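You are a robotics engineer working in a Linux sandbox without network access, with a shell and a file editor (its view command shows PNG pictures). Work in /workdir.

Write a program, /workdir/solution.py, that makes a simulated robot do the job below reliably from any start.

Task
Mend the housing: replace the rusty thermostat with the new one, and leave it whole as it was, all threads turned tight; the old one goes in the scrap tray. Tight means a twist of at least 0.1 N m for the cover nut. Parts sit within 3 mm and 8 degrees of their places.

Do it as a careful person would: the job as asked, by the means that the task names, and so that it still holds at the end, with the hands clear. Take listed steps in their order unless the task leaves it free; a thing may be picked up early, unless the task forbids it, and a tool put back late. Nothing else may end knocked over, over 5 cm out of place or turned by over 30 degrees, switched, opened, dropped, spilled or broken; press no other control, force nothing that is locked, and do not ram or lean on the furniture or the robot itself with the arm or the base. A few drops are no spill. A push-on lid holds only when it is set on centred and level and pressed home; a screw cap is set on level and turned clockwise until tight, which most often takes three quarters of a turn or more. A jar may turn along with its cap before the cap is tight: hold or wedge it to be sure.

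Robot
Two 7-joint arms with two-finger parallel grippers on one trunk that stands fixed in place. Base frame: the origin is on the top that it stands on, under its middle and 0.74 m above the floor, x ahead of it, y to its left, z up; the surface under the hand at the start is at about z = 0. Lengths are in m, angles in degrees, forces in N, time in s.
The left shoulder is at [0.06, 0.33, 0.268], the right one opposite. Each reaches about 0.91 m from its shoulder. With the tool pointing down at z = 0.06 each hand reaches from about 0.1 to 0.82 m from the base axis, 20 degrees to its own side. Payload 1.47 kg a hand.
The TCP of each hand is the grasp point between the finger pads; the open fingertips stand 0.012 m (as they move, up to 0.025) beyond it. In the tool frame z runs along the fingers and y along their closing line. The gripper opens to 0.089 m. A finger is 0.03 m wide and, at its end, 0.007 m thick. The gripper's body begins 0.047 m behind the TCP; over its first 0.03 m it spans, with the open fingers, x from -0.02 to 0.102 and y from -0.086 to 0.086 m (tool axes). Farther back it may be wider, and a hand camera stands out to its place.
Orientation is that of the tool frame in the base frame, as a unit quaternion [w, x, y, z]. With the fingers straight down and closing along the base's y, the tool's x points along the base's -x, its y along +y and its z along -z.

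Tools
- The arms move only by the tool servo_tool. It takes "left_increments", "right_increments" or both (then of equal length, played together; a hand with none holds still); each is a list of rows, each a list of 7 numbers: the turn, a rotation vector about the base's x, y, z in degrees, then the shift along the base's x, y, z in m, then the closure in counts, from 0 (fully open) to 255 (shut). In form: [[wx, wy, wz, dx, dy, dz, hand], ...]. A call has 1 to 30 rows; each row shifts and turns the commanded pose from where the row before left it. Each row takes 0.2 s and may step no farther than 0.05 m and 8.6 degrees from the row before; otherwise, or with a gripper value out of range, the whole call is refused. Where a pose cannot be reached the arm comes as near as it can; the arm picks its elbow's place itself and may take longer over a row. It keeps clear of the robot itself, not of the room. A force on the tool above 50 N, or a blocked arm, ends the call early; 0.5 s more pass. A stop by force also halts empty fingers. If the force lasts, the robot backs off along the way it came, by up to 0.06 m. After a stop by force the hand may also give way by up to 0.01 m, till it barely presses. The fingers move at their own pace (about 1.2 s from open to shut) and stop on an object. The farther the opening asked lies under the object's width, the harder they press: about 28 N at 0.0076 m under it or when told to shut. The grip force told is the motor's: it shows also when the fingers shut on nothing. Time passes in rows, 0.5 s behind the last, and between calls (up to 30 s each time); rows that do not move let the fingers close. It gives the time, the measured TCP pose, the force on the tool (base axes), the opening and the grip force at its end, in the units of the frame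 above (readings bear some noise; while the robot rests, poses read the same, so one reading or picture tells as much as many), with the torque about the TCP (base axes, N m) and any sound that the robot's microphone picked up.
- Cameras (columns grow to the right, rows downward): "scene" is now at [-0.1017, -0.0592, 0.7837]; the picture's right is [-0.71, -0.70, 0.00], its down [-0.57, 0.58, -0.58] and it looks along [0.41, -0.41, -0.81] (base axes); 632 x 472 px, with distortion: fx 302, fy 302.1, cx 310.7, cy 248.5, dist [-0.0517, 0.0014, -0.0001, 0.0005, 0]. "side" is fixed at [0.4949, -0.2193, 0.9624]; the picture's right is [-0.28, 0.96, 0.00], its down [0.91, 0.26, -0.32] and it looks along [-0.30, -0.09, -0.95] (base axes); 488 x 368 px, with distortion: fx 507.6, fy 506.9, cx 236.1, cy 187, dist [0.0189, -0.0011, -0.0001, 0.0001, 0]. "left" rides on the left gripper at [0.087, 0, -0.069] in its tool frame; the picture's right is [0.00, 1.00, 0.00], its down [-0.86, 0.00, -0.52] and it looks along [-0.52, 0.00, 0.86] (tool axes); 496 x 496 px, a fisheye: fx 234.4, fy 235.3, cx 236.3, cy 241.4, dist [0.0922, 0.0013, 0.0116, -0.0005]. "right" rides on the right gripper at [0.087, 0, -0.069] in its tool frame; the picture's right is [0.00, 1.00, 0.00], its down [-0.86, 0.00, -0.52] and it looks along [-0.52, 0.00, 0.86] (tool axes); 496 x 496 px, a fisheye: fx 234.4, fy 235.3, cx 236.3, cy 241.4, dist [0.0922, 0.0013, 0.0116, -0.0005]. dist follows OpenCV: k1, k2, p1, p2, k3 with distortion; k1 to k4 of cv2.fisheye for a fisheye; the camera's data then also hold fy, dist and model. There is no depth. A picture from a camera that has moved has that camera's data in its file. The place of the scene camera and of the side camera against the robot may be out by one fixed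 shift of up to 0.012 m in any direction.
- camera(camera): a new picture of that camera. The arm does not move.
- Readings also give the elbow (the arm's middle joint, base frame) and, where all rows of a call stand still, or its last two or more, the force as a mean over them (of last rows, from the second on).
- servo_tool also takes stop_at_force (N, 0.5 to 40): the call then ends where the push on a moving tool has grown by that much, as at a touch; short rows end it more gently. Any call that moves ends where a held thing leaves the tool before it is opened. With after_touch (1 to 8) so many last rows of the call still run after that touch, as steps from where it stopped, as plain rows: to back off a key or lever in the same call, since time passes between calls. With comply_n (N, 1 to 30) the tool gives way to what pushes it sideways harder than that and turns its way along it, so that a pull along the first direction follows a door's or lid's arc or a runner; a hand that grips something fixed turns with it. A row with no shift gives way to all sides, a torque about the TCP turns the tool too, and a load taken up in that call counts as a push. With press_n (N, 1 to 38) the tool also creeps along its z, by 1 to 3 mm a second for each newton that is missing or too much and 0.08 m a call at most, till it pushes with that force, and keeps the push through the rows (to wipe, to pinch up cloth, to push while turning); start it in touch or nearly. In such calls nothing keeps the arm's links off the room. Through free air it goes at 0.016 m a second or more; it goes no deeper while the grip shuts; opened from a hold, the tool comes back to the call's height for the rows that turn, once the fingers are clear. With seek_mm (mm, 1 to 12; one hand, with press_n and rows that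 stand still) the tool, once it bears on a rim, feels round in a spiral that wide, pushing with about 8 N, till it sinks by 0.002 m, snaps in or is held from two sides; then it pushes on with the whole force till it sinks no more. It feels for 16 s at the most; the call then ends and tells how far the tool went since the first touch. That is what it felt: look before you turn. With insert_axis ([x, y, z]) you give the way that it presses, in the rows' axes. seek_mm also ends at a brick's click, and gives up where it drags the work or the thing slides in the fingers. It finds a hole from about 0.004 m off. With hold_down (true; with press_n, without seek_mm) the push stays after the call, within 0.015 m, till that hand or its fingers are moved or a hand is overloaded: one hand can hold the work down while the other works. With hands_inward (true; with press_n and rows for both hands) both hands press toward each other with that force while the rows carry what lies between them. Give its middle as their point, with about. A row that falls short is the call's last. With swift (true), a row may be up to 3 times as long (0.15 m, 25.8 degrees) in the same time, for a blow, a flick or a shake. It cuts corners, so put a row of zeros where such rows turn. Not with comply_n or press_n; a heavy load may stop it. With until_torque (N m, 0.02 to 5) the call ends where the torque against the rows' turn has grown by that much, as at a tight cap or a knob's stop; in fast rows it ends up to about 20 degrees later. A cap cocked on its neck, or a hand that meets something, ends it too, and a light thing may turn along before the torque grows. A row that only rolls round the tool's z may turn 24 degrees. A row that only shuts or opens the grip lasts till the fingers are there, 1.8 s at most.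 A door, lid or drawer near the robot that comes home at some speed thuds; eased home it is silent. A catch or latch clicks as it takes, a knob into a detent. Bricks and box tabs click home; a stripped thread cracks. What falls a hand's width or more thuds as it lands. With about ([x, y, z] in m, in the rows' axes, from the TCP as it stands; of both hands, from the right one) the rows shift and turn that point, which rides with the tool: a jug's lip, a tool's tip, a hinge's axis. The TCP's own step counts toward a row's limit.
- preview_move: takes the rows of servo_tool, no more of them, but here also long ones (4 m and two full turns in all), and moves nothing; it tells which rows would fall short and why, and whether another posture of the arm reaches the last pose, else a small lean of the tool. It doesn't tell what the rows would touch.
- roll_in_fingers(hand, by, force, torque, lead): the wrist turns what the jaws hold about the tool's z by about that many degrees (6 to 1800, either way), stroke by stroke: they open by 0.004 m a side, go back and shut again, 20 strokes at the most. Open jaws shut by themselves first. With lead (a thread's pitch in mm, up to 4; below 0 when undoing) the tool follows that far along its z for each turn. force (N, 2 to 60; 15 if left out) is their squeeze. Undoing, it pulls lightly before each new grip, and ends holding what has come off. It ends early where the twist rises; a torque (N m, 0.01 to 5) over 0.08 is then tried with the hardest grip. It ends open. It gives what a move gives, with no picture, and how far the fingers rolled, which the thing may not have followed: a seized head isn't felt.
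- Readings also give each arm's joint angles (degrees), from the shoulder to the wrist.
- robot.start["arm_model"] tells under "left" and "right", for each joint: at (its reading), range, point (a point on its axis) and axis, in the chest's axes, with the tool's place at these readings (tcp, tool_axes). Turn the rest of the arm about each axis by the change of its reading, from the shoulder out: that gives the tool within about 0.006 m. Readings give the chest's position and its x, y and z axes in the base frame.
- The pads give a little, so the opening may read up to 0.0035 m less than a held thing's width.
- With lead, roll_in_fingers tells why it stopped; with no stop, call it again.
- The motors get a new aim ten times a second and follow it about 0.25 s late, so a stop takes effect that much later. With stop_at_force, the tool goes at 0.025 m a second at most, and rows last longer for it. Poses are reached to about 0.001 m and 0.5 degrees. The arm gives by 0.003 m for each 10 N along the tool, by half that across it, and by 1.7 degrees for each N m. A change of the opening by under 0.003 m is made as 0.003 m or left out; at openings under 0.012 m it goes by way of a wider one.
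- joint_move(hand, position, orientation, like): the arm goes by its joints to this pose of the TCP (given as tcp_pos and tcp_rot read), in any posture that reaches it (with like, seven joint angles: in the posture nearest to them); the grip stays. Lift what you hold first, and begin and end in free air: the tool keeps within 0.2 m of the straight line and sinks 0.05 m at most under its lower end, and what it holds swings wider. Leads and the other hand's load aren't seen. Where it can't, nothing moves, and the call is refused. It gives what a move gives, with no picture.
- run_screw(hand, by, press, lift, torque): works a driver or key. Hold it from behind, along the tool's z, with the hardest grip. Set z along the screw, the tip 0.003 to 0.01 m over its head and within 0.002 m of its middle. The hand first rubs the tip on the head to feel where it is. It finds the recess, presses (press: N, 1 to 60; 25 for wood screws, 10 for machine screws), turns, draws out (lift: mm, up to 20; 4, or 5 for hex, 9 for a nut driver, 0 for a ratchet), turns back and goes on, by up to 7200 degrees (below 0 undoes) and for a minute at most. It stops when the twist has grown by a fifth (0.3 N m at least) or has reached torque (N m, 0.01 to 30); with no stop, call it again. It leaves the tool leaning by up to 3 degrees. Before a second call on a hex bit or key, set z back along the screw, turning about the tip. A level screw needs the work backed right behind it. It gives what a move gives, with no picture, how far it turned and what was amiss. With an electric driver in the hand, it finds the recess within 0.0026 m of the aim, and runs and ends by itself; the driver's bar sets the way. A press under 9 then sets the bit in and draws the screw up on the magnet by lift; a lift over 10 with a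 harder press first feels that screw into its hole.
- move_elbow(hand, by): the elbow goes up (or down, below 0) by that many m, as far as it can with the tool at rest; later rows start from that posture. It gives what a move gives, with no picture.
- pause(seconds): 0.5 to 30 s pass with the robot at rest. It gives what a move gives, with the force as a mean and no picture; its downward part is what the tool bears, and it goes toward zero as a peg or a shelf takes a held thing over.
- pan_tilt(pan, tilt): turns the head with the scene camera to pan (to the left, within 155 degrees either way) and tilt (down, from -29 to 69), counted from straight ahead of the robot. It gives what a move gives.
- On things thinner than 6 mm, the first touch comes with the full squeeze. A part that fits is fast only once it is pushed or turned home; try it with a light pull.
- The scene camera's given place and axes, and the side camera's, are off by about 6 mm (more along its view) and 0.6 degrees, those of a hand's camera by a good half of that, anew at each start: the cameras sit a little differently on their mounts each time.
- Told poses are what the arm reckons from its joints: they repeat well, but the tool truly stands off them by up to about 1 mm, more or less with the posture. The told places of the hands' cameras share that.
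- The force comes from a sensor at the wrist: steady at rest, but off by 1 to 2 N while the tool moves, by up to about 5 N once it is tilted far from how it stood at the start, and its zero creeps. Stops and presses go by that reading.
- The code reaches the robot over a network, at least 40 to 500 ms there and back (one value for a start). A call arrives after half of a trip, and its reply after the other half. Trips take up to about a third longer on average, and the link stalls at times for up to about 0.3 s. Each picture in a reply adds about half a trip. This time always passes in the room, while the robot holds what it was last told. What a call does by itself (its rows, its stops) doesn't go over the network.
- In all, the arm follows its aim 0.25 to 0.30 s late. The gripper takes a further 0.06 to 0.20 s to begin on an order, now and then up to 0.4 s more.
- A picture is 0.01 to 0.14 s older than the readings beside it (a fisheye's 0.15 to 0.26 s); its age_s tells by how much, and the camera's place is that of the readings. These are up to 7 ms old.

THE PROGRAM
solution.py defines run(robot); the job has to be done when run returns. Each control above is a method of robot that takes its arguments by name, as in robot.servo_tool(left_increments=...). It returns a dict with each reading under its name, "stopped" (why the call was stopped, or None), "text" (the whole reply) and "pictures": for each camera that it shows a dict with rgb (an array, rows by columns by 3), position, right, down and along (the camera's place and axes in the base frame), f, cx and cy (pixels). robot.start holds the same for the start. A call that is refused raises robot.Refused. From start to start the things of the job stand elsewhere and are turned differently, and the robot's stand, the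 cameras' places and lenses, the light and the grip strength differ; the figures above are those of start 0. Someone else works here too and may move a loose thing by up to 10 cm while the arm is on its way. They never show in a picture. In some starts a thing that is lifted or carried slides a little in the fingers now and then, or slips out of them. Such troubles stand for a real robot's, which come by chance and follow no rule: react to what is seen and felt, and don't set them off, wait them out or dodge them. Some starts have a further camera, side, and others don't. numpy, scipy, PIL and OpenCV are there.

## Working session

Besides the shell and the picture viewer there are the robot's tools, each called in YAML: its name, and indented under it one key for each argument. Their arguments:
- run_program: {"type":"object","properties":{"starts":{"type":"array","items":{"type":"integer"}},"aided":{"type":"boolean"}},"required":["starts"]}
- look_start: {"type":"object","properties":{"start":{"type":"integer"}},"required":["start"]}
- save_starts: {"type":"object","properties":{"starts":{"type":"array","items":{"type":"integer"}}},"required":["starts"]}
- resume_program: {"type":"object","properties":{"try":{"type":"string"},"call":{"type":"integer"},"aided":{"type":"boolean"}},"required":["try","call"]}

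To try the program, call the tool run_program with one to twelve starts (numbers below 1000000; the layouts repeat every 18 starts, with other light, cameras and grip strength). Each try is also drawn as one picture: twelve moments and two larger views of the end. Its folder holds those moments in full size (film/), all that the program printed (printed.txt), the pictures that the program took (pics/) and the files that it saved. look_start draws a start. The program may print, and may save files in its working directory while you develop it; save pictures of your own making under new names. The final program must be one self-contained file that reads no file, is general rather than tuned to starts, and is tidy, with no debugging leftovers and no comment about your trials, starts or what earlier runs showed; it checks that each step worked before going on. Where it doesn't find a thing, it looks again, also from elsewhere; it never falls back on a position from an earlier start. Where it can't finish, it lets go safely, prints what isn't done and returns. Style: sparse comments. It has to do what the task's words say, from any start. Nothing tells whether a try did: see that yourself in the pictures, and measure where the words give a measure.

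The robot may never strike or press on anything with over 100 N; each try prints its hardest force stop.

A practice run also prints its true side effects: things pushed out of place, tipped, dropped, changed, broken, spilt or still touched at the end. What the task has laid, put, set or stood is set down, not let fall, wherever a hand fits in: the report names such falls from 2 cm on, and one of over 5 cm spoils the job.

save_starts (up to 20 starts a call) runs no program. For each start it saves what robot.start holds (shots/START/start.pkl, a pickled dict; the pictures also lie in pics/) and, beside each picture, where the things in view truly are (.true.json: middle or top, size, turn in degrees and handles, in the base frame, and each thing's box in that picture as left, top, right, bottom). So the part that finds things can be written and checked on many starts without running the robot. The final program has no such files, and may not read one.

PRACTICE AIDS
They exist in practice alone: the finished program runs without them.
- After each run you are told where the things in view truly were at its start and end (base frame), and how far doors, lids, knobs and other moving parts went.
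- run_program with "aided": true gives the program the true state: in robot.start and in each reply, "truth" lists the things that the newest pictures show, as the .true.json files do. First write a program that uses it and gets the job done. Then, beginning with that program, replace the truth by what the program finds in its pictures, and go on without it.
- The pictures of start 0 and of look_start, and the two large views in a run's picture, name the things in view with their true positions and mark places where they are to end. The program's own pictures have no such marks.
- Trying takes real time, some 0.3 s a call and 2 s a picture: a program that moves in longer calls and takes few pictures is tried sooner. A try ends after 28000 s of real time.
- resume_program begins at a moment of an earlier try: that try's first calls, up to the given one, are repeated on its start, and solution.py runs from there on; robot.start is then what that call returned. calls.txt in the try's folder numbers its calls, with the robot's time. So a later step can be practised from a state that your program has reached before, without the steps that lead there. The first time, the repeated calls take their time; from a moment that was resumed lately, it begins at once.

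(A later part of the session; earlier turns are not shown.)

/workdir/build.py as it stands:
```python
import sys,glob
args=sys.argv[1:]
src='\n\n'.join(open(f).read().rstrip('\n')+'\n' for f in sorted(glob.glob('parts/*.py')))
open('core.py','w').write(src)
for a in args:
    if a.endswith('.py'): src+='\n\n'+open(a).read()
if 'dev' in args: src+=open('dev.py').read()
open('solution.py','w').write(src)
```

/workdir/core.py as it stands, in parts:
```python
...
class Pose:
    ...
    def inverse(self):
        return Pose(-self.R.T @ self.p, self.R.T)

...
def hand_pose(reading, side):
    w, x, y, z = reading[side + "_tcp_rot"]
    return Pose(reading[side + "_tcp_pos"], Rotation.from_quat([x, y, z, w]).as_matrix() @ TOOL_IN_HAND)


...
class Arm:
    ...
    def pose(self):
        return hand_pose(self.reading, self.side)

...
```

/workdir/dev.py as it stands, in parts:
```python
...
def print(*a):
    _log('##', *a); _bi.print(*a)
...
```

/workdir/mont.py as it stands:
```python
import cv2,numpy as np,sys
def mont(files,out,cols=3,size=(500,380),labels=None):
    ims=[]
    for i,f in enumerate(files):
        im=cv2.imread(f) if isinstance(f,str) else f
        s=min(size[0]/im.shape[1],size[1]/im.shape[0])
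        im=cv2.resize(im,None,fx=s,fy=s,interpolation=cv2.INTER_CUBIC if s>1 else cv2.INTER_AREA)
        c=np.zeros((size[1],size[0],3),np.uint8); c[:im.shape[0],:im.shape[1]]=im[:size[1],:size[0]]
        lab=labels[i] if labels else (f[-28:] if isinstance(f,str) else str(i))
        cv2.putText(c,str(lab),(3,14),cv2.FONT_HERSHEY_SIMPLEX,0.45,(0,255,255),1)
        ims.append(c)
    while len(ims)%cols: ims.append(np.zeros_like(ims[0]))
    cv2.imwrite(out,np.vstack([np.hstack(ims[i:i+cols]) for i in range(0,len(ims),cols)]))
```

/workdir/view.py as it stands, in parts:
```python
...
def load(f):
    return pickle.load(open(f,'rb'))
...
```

run_program:
  starts: [1,2,3,4,5,6,7,8,10,11,12,13]
  aided: true

```text
start 1: the program ran to its end; ended at 81 s after 53 calls; force stops 0; side effects: none; picture: runs/014_start1/film.png
truly, at the start (base frame, m): new thermostat middle [0.329, 0.091, 0.025], turned 167.0 degrees; outlet cover middle [0.26, -0.02, 0.093], turned -90.0 degrees; cover nut middle [0.26, 0.028, 0.099], turned -90.0 degrees; cover nut middle [0.26, -0.068, 0.099], turned -90.0 degrees; rusty thermostat middle [0.26, -0.02, 0.057], turned -90.0 degrees; stat scrap top [0.209, -0.229, 0.004], turned -92.0 degrees; thermostat housing leaflet middle [0.497, 0.053, 0.133], turned -84.0 degrees; scrap tray middle [0.209, -0.229, 0.018], turned -92.0 degrees
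truly, at the end (base frame, m): new thermostat middle [0.368, 0.072, 0.024], turned 94.0 degrees; outlet cover middle [0.26, -0.02, 0.093], turned -90.0 degrees; cover nut middle [0.26, 0.028, 0.099], turned -90.0 degrees; cover nut middle [0.26, -0.068, 0.099], turned -90.0 degrees; rusty thermostat middle [0.26, -0.02, 0.057], turned -90.0 degrees; stat scrap top [0.209, -0.229, 0.004], turned -92.0 degrees; thermostat housing leaflet middle [0.497, 0.053, 0.133], turned -84.0 degrees; flange nut middle [0.257, 0.401, 0.007], turned -90.0 degrees; flange nut middle [0.207, 0.401, 0.007], turned -90.0 degrees; scrap tray middle [0.209, -0.229, 0.018], turned -92.0 degrees; flange nut middle [0.257, 0.447, 0.007], turned -90.0 degrees; flange nut middle [0.207, 0.447, 0.007], turned -90.0 degrees

start 2: the program ran to its end; ended at 88 s after 59 calls; force stops 0; side effects: none; picture: runs/014_start2/film.png
truly, at the start (base frame, m): new thermostat middle [0.304, 0.069, 0.032], turned 136.0 degrees; outlet cover middle [0.26, -0.02, 0.093], turned -90.0 degrees; cover nut middle [0.26, 0.028, 0.099], turned -90.0 degrees; cover nut middle [0.26, -0.068, 0.099], turned -90.0 degrees; rusty thermostat middle [0.26, -0.02, 0.057], turned -90.0 degrees; stat scrap top [0.193, -0.219, 0.004], turned -63.0 degrees; thermostat housing leaflet middle [0.52, -0.107, 0.133], turned -70.0 degrees; scrap tray middle [0.193, -0.219, 0.018], turned -63.0 degrees; flange nut middle [0.257, 0.401, 0.007], turned -90.0 degrees; flange nut middle [0.207, 0.401, 0.007], turned -90.0 degrees
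truly, at the end (base frame, m): new thermostat middle [0.303, 0.069, 0.032], turned 137.0 degrees; outlet cover middle [0.26, -0.02, 0.093], turned -90.0 degrees; cover nut middle [0.26, 0.028, 0.099], turned -90.0 degrees; cover nut middle [0.26, -0.068, 0.099], turned -90.0 degrees; stat scrap top [0.193, -0.219, 0.004], turned -63.0 degrees; thermostat housing leaflet middle [0.52, -0.107, 0.133], turned -70.0 degrees; scrap tray middle [0.193, -0.219, 0.018], turned -63.0 degrees; blue banded camshaft middle [0.319, 0.52, 0.033], turned -90.0 degrees; red banded camshaft middle [0.383, 0.52, 0.033], turned -90.0 degrees; flange nut middle [0.257, 0.401, 0.007], turned -90.0 degrees; bearing bridge middle [0.257, 0.563, 0.009], turned 0.0 degrees; bearing bridge middle [0.207, 0.563, 0.009], turned 0.0 degrees

start 3: the program ran to its end; ended at 84 s after 55 calls; force stops 0; side effects: none; picture: runs/014_start3/film.png
truly, at the start (base frame, m): new thermostat middle [0.16, -0.114, 0.024], turned -55.0 degrees; outlet cover middle [0.26, -0.02, 0.093], turned -90.0 degrees; cover nut middle [0.26, 0.028, 0.099], turned -90.0 degrees; cover nut middle [0.26, -0.068, 0.099], turned -90.0 degrees; rusty thermostat middle [0.26, -0.02, 0.057], turned -90.0 degrees; stat scrap top [0.316, -0.254, 0.004], turned -83.0 degrees; thermostat housing leaflet middle [0.55, 0.035, 0.133], turned -79.0 degrees; scrap tray middle [0.316, -0.254, 0.018], turned -83.0 degrees
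truly, at the end (base frame, m): new thermostat middle [0.189, -0.318, 0.023], turned -73.0 degrees; outlet cover middle [0.26, -0.02, 0.093], turned -90.0 degrees; cover nut middle [0.26, 0.028, 0.099], turned -90.0 degrees; cover nut middle [0.26, -0.068, 0.099], turned -90.0 degrees; stat scrap top [0.316, -0.254, 0.004], turned -83.0 degrees; scrap tray middle [0.316, -0.254, 0.018], turned -83.0 degrees; thermostat housing leaflet middle [0.55, 0.035, 0.133], turned -79.0 degrees

start 4: the program ran to its end; ended at 89 s after 53 calls; force stops 0; side effects: none; picture: runs/014_start4/film.png
truly, at the start (base frame, m): new thermostat middle [0.356, -0.112, 0.024], turned 65.0 degrees; outlet cover middle [0.26, -0.02, 0.093], turned -90.0 degrees; cover nut middle [0.26, 0.028, 0.099], turned -90.0 degrees; cover nut middle [0.26, -0.068, 0.099], turned -90.0 degrees; rusty thermostat middle [0.26, -0.02, 0.057], turned -90.0 degrees; stat scrap top [0.131, -0.089, 0.004], turned -97.0 degrees; thermostat housing leaflet middle [0.563, 0.074, 0.133], turned -86.0 degrees; scrap tray middle [0.131, -0.089, 0.018], turned -97.0 degrees
truly, at the end (base frame, m): new thermostat middle [0.409, -0.161, 0.025], turned 36.0 degrees; outlet cover middle [0.26, -0.02, 0.093], turned -90.0 degrees; cover nut middle [0.26, 0.028, 0.099], turned -90.0 degrees; cover nut middle [0.26, -0.068, 0.099], turned -90.0 degrees; rusty thermostat middle [0.26, -0.02, 0.057], turned -90.0 degrees; stat scrap top [0.131, -0.089, 0.004], turned -97.0 degrees; thermostat housing leaflet middle [0.563, 0.074, 0.133], turned -86.0 degrees; scrap tray middle [0.131, -0.089, 0.018], turned -97.0 degrees; blue banded camshaft middle [0.319, 0.52, 0.033],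 turned -90.0 degrees; red banded camshaft middle [0.383, 0.52, 0.033], turned -90.0 degrees; bearing bridge middle [0.257, 0.563, 0.009], turned 0.0 degrees; flange nut middle [0.257, 0.447, 0.007], turned -90.0 degrees; bearing bridge middle [0.207, 0.563, 0.009], turned 0.0 degrees; flange nut middle [0.207, 0.447, 0.007], turned -90.0 degrees; flange nut middle [0.257, 0.401, 0.007], turned -90.0 degrees; flange nut middle [0.207, 0.401, 0.007], turned -90.0 degrees

start 5: the program ran to its end; ended at 80 s after 53 calls; force stops 0; side effects: none; picture: runs/014_start5/film.png
truly, at the start (base frame, m): new thermostat middle [0.368, 0.217, 0.024], turned -55.0 degrees; outlet cover middle [0.26, -0.02, 0.093], turned -90.0 degrees; cover nut middle [0.26, 0.028, 0.099], turned -90.0 degrees; cover nut middle [0.26, -0.068, 0.099], turned -90.0 degrees; rusty thermostat middle [0.26, -0.02, 0.057], turned -90.0 degrees; stat scrap top [0.221, -0.253, 0.004], turned -88.0 degrees; thermostat housing leaflet middle [0.552, -0.132, 0.133], turned -87.0 degrees; scrap tray middle [0.221, -0.253, 0.018], turned -88.0 degrees
truly, at the end (base frame, m): new thermostat middle [0.386, 0.366, 0.024], turned -100.0 degrees; outlet cover middle [0.26, -0.02, 0.093], turned -90.0 degrees; cover nut middle [0.26, 0.028, 0.099], turned -90.0 degrees; cover nut middle [0.26, -0.068, 0.099], turned -90.0 degrees; stat scrap top [0.221, -0.253, 0.004], turned -88.0 degrees; flange nut middle [0.257, 0.401, 0.007], turned -90.0 degrees; flange nut middle [0.207, 0.401, 0.007], turned -90.0 degrees; flange nut middle [0.257, 0.447, 0.007], turned -90.0 degrees; flange nut middle [0.207, 0.447, 0.007], turned -90.0 degrees; red banded camshaft middle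 [0.383, 0.521, 0.033], turned -90.0 degrees; blue banded camshaft middle [0.319, 0.52, 0.033], turned -90.0 degrees; thermostat housing leaflet middle [0.552, -0.132, 0.133], turned -87.0 degrees; bearing bridge middle [0.257, 0.563, 0.009], turned 0.0 degrees; bearing bridge middle [0.207, 0.563, 0.009], turned 0.0 degrees

start 6: the program crashed; ended at 61 s after 34 calls; force stops 0; side effects: none; picture: runs/014_start6/film.png
truly, at the start (base frame, m): new thermostat middle [0.187, 0.172, 0.025], turned 99.0 degrees; outlet cover middle [0.26, -0.02, 0.093], turned -90.0 degrees; cover nut middle [0.26, 0.028, 0.099], turned -90.0 degrees; cover nut middle [0.26, -0.068, 0.099], turned -90.0 degrees; stat scrap top [0.128, -0.111, 0.004], turned -64.0 degrees; thermostat housing leaflet middle [0.495, -0.036, 0.133], turned -95.0 degrees; flange nut middle [0.257, 0.401, 0.007], turned -90.0 degrees; scrap tray middle [0.128, -0.111, 0.018], turned -64.0 degrees; flange nut middle [0.207, 0.401, 0.007], turned -90.0 degrees
truly, at the end (base frame, m): new thermostat middle [0.187, 0.172, 0.025], turned 99.0 degrees; outlet cover middle [0.26, -0.02, 0.093], turned -90.0 degrees; cover nut middle [0.26, 0.028, 0.099], turned -90.0 degrees; cover nut middle [0.26, -0.068, 0.099], turned -90.0 degrees; stat scrap top [0.128, -0.111, 0.004], turned -64.0 degrees; flange nut middle [0.207, 0.401, 0.007], turned -90.0 degrees; flange nut middle [0.257, 0.401, 0.007], turned -90.0 degrees; flange nut middle [0.207, 0.447, 0.007], turned -90.0 degrees; flange nut middle [0.257, 0.447, 0.007], turned -90.0 degrees; scrap tray middle [0.128, -0.111, 0.018], turned -64.0 degrees; blue banded camshaft middle [0.319, 0.52, 0.033], turned -90.0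 degrees; red banded camshaft middle [0.383, 0.52, 0.033], turned -90.0 degrees; thermostat housing leaflet middle [0.495, -0.036, 0.133], turned -95.0 degrees; bearing bridge middle [0.257, 0.563, 0.009], turned 0.0 degrees; bearing bridge middle [0.207, 0.563, 0.009], turned 0.0 degrees
Traceback (most recent call last):
  File "solution.py", line 310, in run
    _run(spy)
    ~~~~^^^^^
  File "solution.py", line 247, in run
    a.move(flat(c[0],c[1],0.15,y2)); look(a)
    ~~~~~~^^^^^^^^^^^^^^^^^^^^^^^^^
  File "solution.py", line 186, in move
    raise Trouble(f"the {self.side} hand fell short")
<run_path>.Trouble: the right hand fell short

start 7: the program ran to its end; ended at 101 s after 53 calls; force stops 0; side effects: none; picture: runs/014_start7/film.png
truly, at the start (base frame, m): new thermostat middle [0.341, 0.035, 0.024], turned -23.0 degrees; outlet cover middle [0.26, -0.02, 0.093], turned -90.0 degrees; cover nut middle [0.26, 0.028, 0.099], turned -90.0 degrees; cover nut middle [0.26, -0.068, 0.099], turned -90.0 degrees; rusty thermostat middle [0.26, -0.02, 0.057], turned -90.0 degrees; stat scrap top [0.124, -0.16, 0.004], turned -85.0 degrees; thermostat housing leaflet middle [0.509, 0.075, 0.133], turned -95.0 degrees; scrap tray middle [0.124, -0.16, 0.018], turned -85.0 degrees
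truly, at the end (base frame, m): new thermostat middle [0.351, 0.037, 0.024], turned -20.0 degrees; outlet cover middle [0.26, -0.02, 0.093], turned -90.0 degrees; cover nut middle [0.26, 0.028, 0.099], turned -90.0 degrees; cover nut middle [0.26, -0.068, 0.099], turned -90.0 degrees; rusty thermostat middle [0.26, -0.02, 0.057], turned -90.0 degrees; stat scrap top [0.124, -0.16, 0.004], turned -85.0 degrees; thermostat housing leaflet middle [0.509, 0.075, 0.133], turned -95.0 degrees; scrap tray middle [0.124, -0.16, 0.018], turned -85.0 degrees; flange nut middle [0.257, 0.401, 0.007], turned -90.0 degrees; flange nut middle [0.207, 0.401, 0.007], turned -90.0 degrees

start 8: the program ran to its end; ended at 85 s after 55 calls; force stops 0; side effects: none; picture: runs/014_start8/film.png
truly, at the start (base frame, m): new thermostat middle [0.174, 0.139, 0.024], turned -71.0 degrees; outlet cover middle [0.26, -0.02, 0.093], turned -90.0 degrees; cover nut middle [0.26, 0.028, 0.099], turned -90.0 degrees; cover nut middle [0.26, -0.068, 0.099], turned -90.0 degrees; stat scrap top [0.151, -0.185, 0.004], turned -116.0 degrees; thermostat housing leaflet middle [0.546, -0.128, 0.133], turned -91.0 degrees; scrap tray middle [0.151, -0.185, 0.018], turned -116.0 degrees
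truly, at the end (base frame, m): new thermostat middle [0.188, 0.22, 0.023], turned 138.0 degrees; outlet cover middle [0.26, -0.02, 0.093], turned -90.0 degrees; cover nut middle [0.26, 0.028, 0.099], turned -90.0 degrees; cover nut middle [0.26, -0.068, 0.099], turned -90.0 degrees; stat scrap top [0.151, -0.185, 0.004], turned -116.0 degrees; flange nut middle [0.207, 0.401, 0.007], turned -90.0 degrees; flange nut middle [0.257, 0.401, 0.007], turned -90.0 degrees; blue banded camshaft middle [0.319, 0.52, 0.033], turned -90.0 degrees; red banded camshaft middle [0.383, 0.52, 0.033], turned -90.0 degrees; bearing bridge middle [0.257, 0.563, 0.009], turned 0.0 degrees; flange nut middle [0.207, 0.447, 0.007], turned -90.0 degrees; flange nut middle [0.257, 0.447, 0.007], turned -90.0 degrees; bearing bridge middle [0.207, 0.563, 0.009], turned 0.0 degrees; scrap tray middle [0.151, -0.185, 0.018], turned -116.0 degrees

start 10: the program ran to its end; ended at 103 s after 57 calls; force stops 0; side effects: none; picture: runs/014_start10/film.png
truly, at the start (base frame, m): new thermostat middle [0.085, 0.103, 0.024], turned 95.0 degrees; outlet cover middle [0.26, -0.02, 0.093], turned -90.0 degrees; cover nut middle [0.26, 0.028, 0.099], turned -90.0 degrees; cover nut middle [0.26, -0.068, 0.099], turned -90.0 degrees; stat scrap top [0.154, -0.164, 0.004], turned -60.0 degrees; thermostat housing leaflet middle [0.448, -0.044, 0.133], turned -101.0 degrees; scrap tray middle [0.154, -0.164, 0.018], turned -60.0 degrees; flange nut middle [0.257, 0.401, 0.007], turned -90.0 degrees; flange nut middle [0.207, 0.401, 0.007], turned -90.0 degrees
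truly, at the end (base frame, m): new thermostat middle [0.169, 0.151, 0.022], turned 158.0 degrees; outlet cover middle [0.26, -0.02, 0.093], turned -90.0 degrees; cover nut middle [0.26, 0.028, 0.099], turned -90.0 degrees; cover nut middle [0.26, -0.068, 0.099], turned -90.0 degrees; stat scrap top [0.154, -0.164, 0.004], turned -60.0 degrees; flange nut middle [0.207, 0.401, 0.007], turned -90.0 degrees; flange nut middle [0.257, 0.401, 0.007], turned -90.0 degrees; flange nut middle [0.207, 0.447, 0.007], turned -90.0 degrees; thermostat housing leaflet middle [0.448, -0.044, 0.133], turned -101.0 degrees; flange nut middle [0.257, 0.447, 0.007], turned -90.0 degrees; scrap tray middle [0.154, -0.164, 0.018], turned -60.0 degrees; blue banded camshaft middle [0.319, 0.52, 0.033], turned -90.0 degrees; red banded camshaft middle [0.383, 0.52, 0.033], turned -90.0 degrees; bearing bridge middle [0.257, 0.563, 0.009], turned 0.0 degrees; bearing bridge middle [0.207, 0.563, 0.009], turned 0.0 degrees

start 11: the program ran to its end; ended at 107 s after 62 calls; force stops 0; side effects: none; picture: runs/014_start11/film.png
truly, at the start (base frame, m): new thermostat middle [0.106, -0.067, 0.024], turned -155.0 degrees; outlet cover middle [0.26, -0.02, 0.093], turned -90.0 degrees; cover nut middle [0.26, 0.028, 0.099], turned -90.0 degrees; cover nut middle [0.26, -0.068, 0.099], turned -90.0 degrees; rusty thermostat middle [0.26, -0.02, 0.057], turned -90.0 degrees; stat scrap top [0.227, -0.217, 0.004], turned -91.0 degrees; thermostat housing leaflet middle [0.491, 0.009, 0.133], turned -101.0 degrees; scrap tray middle [0.227, -0.217, 0.018], turned -91.0 degrees
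truly, at the end (base frame, m): new thermostat middle [0.095, 0.015, 0.022], turned 168.0 degrees; outlet cover middle [0.26, -0.02, 0.093], turned -90.0 degrees; cover nut middle [0.26, 0.028, 0.099], turned -90.0 degrees; cover nut middle [0.26, -0.068, 0.099], turned -90.0 degrees; stat scrap top [0.227, -0.217, 0.004], turned -91.0 degrees; scrap tray middle [0.227, -0.217, 0.018], turned -91.0 degrees; thermostat housing leaflet middle [0.491, 0.009, 0.133], turned -101.0 degrees; flange nut middle [0.207, 0.401, 0.007], turned -90.0 degrees; flange nut middle [0.257, 0.401, 0.007], turned -90.0 degrees

start 12: the program ran to its end; ended at 90 s after 55 calls; force stops 0; side effects: none; picture: runs/014_start12/film.png
truly, at the start (base frame, m): new thermostat middle [0.181, 0.153, 0.025], turned 17.0 degrees; outlet cover middle [0.26, -0.02, 0.093], turned -90.0 degrees; cover nut middle [0.26, 0.028, 0.099], turned -90.0 degrees; cover nut middle [0.26, -0.068, 0.099], turned -90.0 degrees; rusty thermostat middle [0.26, -0.02, 0.057], turned -90.0 degrees; stat scrap top [0.238, -0.226, 0.004], turned -105.0 degrees; thermostat housing leaflet middle [0.52, -0.08, 0.133], turned -72.0 degrees; scrap tray middle [0.238, -0.226, 0.018], turned -105.0 degrees
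truly, at the end (base frame, m): new thermostat middle [-0.001, 0.187, 0.023], turned 21.0 degrees; outlet cover middle [0.26, -0.02, 0.093], turned -90.0 degrees; cover nut middle [0.26, 0.028, 0.099], turned -90.0 degrees; cover nut middle [0.26, -0.068, 0.099], turned -90.0 degrees; stat scrap top [0.238, -0.226, 0.004], turned -105.0 degrees; flange nut middle [0.257, 0.401, 0.007], turned -90.0 degrees; blue banded camshaft middle [0.319, 0.52, 0.033], turned -90.0 degrees; red banded camshaft middle [0.383, 0.52, 0.033], turned -90.0 degrees; flange nut middle [0.257, 0.447, 0.007], turned -90.0 degrees; bearing bridge middle [0.257, 0.563, 0.009], turned 0.0 degrees; bearing bridge middle [0.207, 0.563, 0.009], turned 0.0 degrees; thermostat housing leaflet middle [0.52, -0.08, 0.133], turned -72.0 degrees; scrap tray middle [0.238, -0.226, 0.018], turned -105.0 degrees

start 13: the program ran to its end; ended at 92 s after 58 calls; force stops 0; side effects: none; picture: runs/014_start13/film.png
truly, at the start (base frame, m): new thermostat middle [0.287, 0.098, 0.025], turned -26.0 degrees; outlet cover middle [0.26, -0.12, 0.093], turned -90.0 degrees; cover nut middle [0.26, -0.072, 0.099], turned -90.0 degrees; cover nut middle [0.26, -0.168, 0.099], turned -90.0 degrees; stat scrap top [0.271, -0.343, 0.004], turned -95.0 degrees; thermostat housing leaflet middle [0.558, -0.155, 0.133], turned -84.0 degrees; scrap tray middle [0.271, -0.343, 0.018], turned -95.0 degrees
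truly, at the end (base frame, m): new thermostat middle [0.297, 0.19, 0.023], turned 94.0 degrees; outlet cover middle [0.26, -0.12, 0.093], turned -90.0 degrees; cover nut middle [0.26, -0.072, 0.099], turned -90.0 degrees; cover nut middle [0.26, -0.168, 0.099], turned -90.0 degrees; stat scrap top [0.271, -0.343, 0.004], turned -95.0 degrees; flange nut middle [0.257, 0.301, 0.007], turned -90.0 degrees; flange nut middle [0.207, 0.301, 0.007], turned -90.0 degrees; flange nut middle [0.257, 0.347, 0.007], turned -90.0 degrees; blue banded camshaft middle [0.319, 0.42, 0.033], turned -90.0 degrees; red banded camshaft middle [0.383, 0.42, 0.033], turned -90.0 degrees; bearing bridge middle [0.257, 0.463, 0.009], turned 0.0 degrees; bearing bridge middle [0.207, 0.463, 0.009], turned 0.0 degrees; thermostat housing leaflet middle [0.558, -0.155, 0.133], turned -84.0 degrees
```

```bash
cd /workdir; cat > data.py <<'E'
import pickle,glob,cv2,numpy as np
from core import *
def rec(f):
    d=pickle.load(open(f,'rb'))
    if 'pic' in d:
        d['pic']['rgb']=cv2.imdecode(d['pic']['png'],1)
    else:
        d=dict(pic=d,side='right',state={'right_tcp_pos':d['tcp'],'right_tcp_rot':d['rot'],'right_grip_width':0.088},truth=d.get('truth'))
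    d['file']=f
    return d
def tr(d,name):
    return [t for t in d['truth'] or [] if t['name']==name]
E
python3 -c "
from data import *
for r in sorted(glob.glob('runs/014*')):
    out=[]
    for f in sorted(glob.glob(r+'/p*.pkl')):
        d=rec(f); t=tr(d,'new thermostat'); s=d['side']
        if t and d['state'][s+'_finger_force']>5:
            P=hand_pose(d['state'],s); out.append(str((P.inverse()(t[0]['centre'])*1000).round().astype(int))+str(t[0]['tilt']))
    print(r[9:],*out,'end tilt',t and t[0]['tilt'],'grip',max(rec(f)['state'][s+'_finger_force'] for f in glob.glob(r+'/p*.pkl')))
"; grep -h REAL runs/014*/log.txt | tr '\n' ' '; grep "^34" runs/014_start6/log.txt | cut -c1-330
```

```text
start1 [  0   0 -38]13 [  0   0 -37]13 [  0   0 -37]13 [  0   0 -38]13 end tilt 0 grip 28.5
start10 [  0  -1 -37]1 [  1   1 -37]1 [  1   0 -37]1 [  1   0 -37]1 end tilt 137 grip 28.3
start11 [ -1   0 -37]0 [  0   0 -36]0 [  0   0 -36]0 [  0   0 -36]0 end tilt 137 grip 28.1
start12 [  1   0 -37]1 [  0   0 -37]2 [  0   0 -37]2 [  0   0 -37]2 end tilt 65 grip 28.4
start13 [ -1   1 -37]14 [ -1   0 -37]13 [ -2   0 -37]13 [ -2   1 -37]13 end tilt 65 grip 28.0
start2 [  0   0 -37]0 [  0   1 -37]0 [  0   0 -37]0 [  0   1 -37]0 end tilt 0 grip 28.3
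start3 [  1  -1 -36]0 [  0  -1 -36]0 [  0   0 -37]0 [  0  -1 -43]0 end tilt 65 grip 27.9
start4 [  0   0 -36]0 [  0  -1 -36]0 [  1   0 -36]0 [  0   0 -36]0 end tilt 125 grip 28.2
start5 [  0   0 -37]0 [  0   0 -37]0 [  0   0 -36]0 [  0   0 -37]0 end tilt 0 grip 27.7
start6 end tilt 14 grip 0.1
start7 [  0   0 -37]0 [  0   1 -37]0 [  0   1 -38]0 [ -1   0 -38]0 end tilt 0 grip 25.1
start8 [  0   0 -36]1 [  0   0 -36]1 [  0   0 -37]1 [  1  -1 -36]1 end tilt 65 grip 27.9
REAL 78 CPU 1 REAL 93 CPU 1 REAL 112 CPU 1 REAL 89 CPU 1 REAL 90 CPU 1 REAL 84 CPU 1 REAL 83 CPU 1 REAL 85 CPU 1 REAL 77 CPU 1 REAL 50 CPU 1 REAL 90 CPU 1 REAL 88 CPU 1 34 servo r n8 g154  t 60.8 [0.1878, 0.1718, 0.1499] yaw -18.3 tilt 0.4 F [-0.2, 0.0, -0.4] Tz -0.02 w 0.0352 0.1 j [50, 16, 28, 113, -9, 54, -79] right hand out of reach, approached as far as the arm can: row 5 (row 5: the arm would meet the other arm; short by 0.0 m and 7.0 degrees)
```

```bash
cd /workdir
cat > parts/10_view.py <<'E'
class View:
    """One picture of a hand's fisheye camera."""

    def __init__(self, picture, hand, opening, mount):
        self.picture, self.hand, self.opening = picture, hand, opening
        axes = np.column_stack([picture["right"], picture["down"], picture["along"]])
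        self.told = Pose(picture["position"], Rotation.from_matrix(axes).as_matrix())
        self.pose = self.told @ mount
        self.rgb = np.asarray(picture["rgb"], np.float32)

    def project(self, points):
        local = (points - self.pose.p) @ self.pose.R
        radius = np.maximum(np.hypot(local[..., 0], local[..., 1]), 1e-9)
        angle = np.arctan2(radius, local[..., 2])
        k, square = self.picture["dist"], angle * angle
        scale = angle * (1 + square * (k[0] + square * (k[1] + square * (k[2] + square * k[3])))) / radius
        return (local[..., :2] * scale[..., None] * [self.picture["f"], self.picture["fy"]]
                + [self.picture["cx"], self.picture["cy"]])
E
python3 build.py; cat >> data.py <<'E'
def view(d,mount=None):
    if isinstance(d,str): d=rec(d)
    s=d['side']; v=View(d['pic'],hand_pose(d['state'],s),d['state'][s+'_grip_width'],mount or Pose()); v.rec=d
    return v
def plane(v,origin,ax,ay,half=(0.1,0.1),res=0.00025,grid=0.01):
    a=np.arange(-half[0],half[0],res); b=np.arange(-half[1],half[1],res)
    P=np.array(origin)+a[None,:,None]*np.array(ax)+b[:,None,None]*np.array(ay)
    uv=v.project(P).astype(np.float32)
    im=cv2.remap(v.picture['rgb'],uv[...,0],uv[...,1],cv2.INTER_CUBIC)[...,::-1].copy()
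    if grid:
        for i in range(-30,31):
            for j in range(-30,31):
                x,y=int(round((i*grid+half[0])/res)),int(round((j*grid+half[1])/res))
                cv2.circle(im,(x,y),2 if i%5==0 and j%5==0 else 1,(0,0,255) if i==0 or j==0 else (0,255,0),-1)
    return im
E
python3 -c "
from data import *
from mont import mont
r='runs/007_start1/'
a=plane(view('runs/002_start1/a1.pkl'),[.26,-.02,.008],[0,-1,0],[-1,0,0],(.1,.08))
b=plane(view(r+'empty0.pkl'),[.26,-.02,.062],[0,-1,0],[-1,0,0],(.07,.056),.000175)
c=plane(view(r+'cside.pkl'),[.2492,.0017,.2808-.0655],[-1,0,0],[0,0,-1],(.08,.064),.0002)
d=plane(view(r+'tside2.pkl'),[.2503,.0298,.2795-.0615+.02],[-1,0,0],[0,0,-1],(.08,.064),.0002)
mont([a,b,c,d],'tmp/a.png',2,(800,640))
"
```

```text
(no output)
```

View /workdir/tmp/a.png

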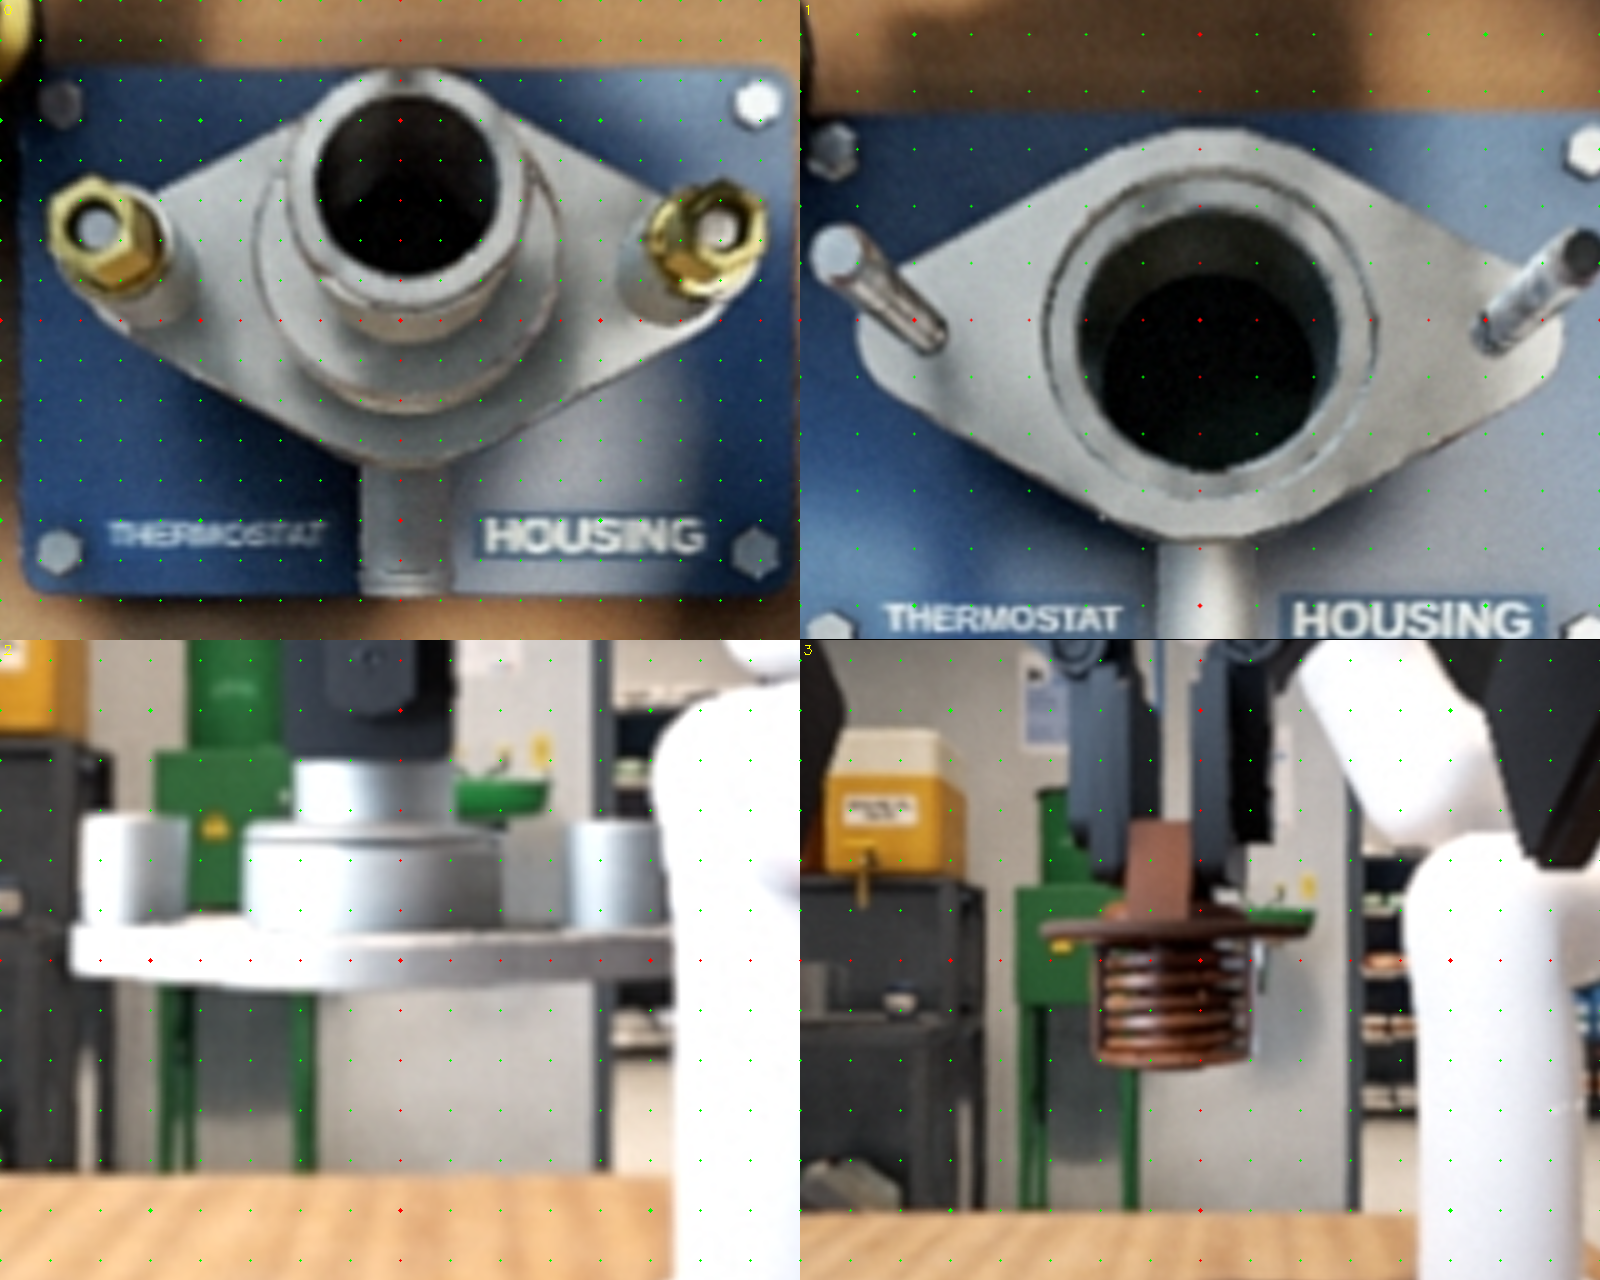

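```bash
cd /workdir && ls
```

```text
build.py
core.py
data.py
dev.py
exp_collect.py
lib0.py
mont.py
parts
pics
runs
shots
solution.py
start0
tmp
truths.py
view.py
```

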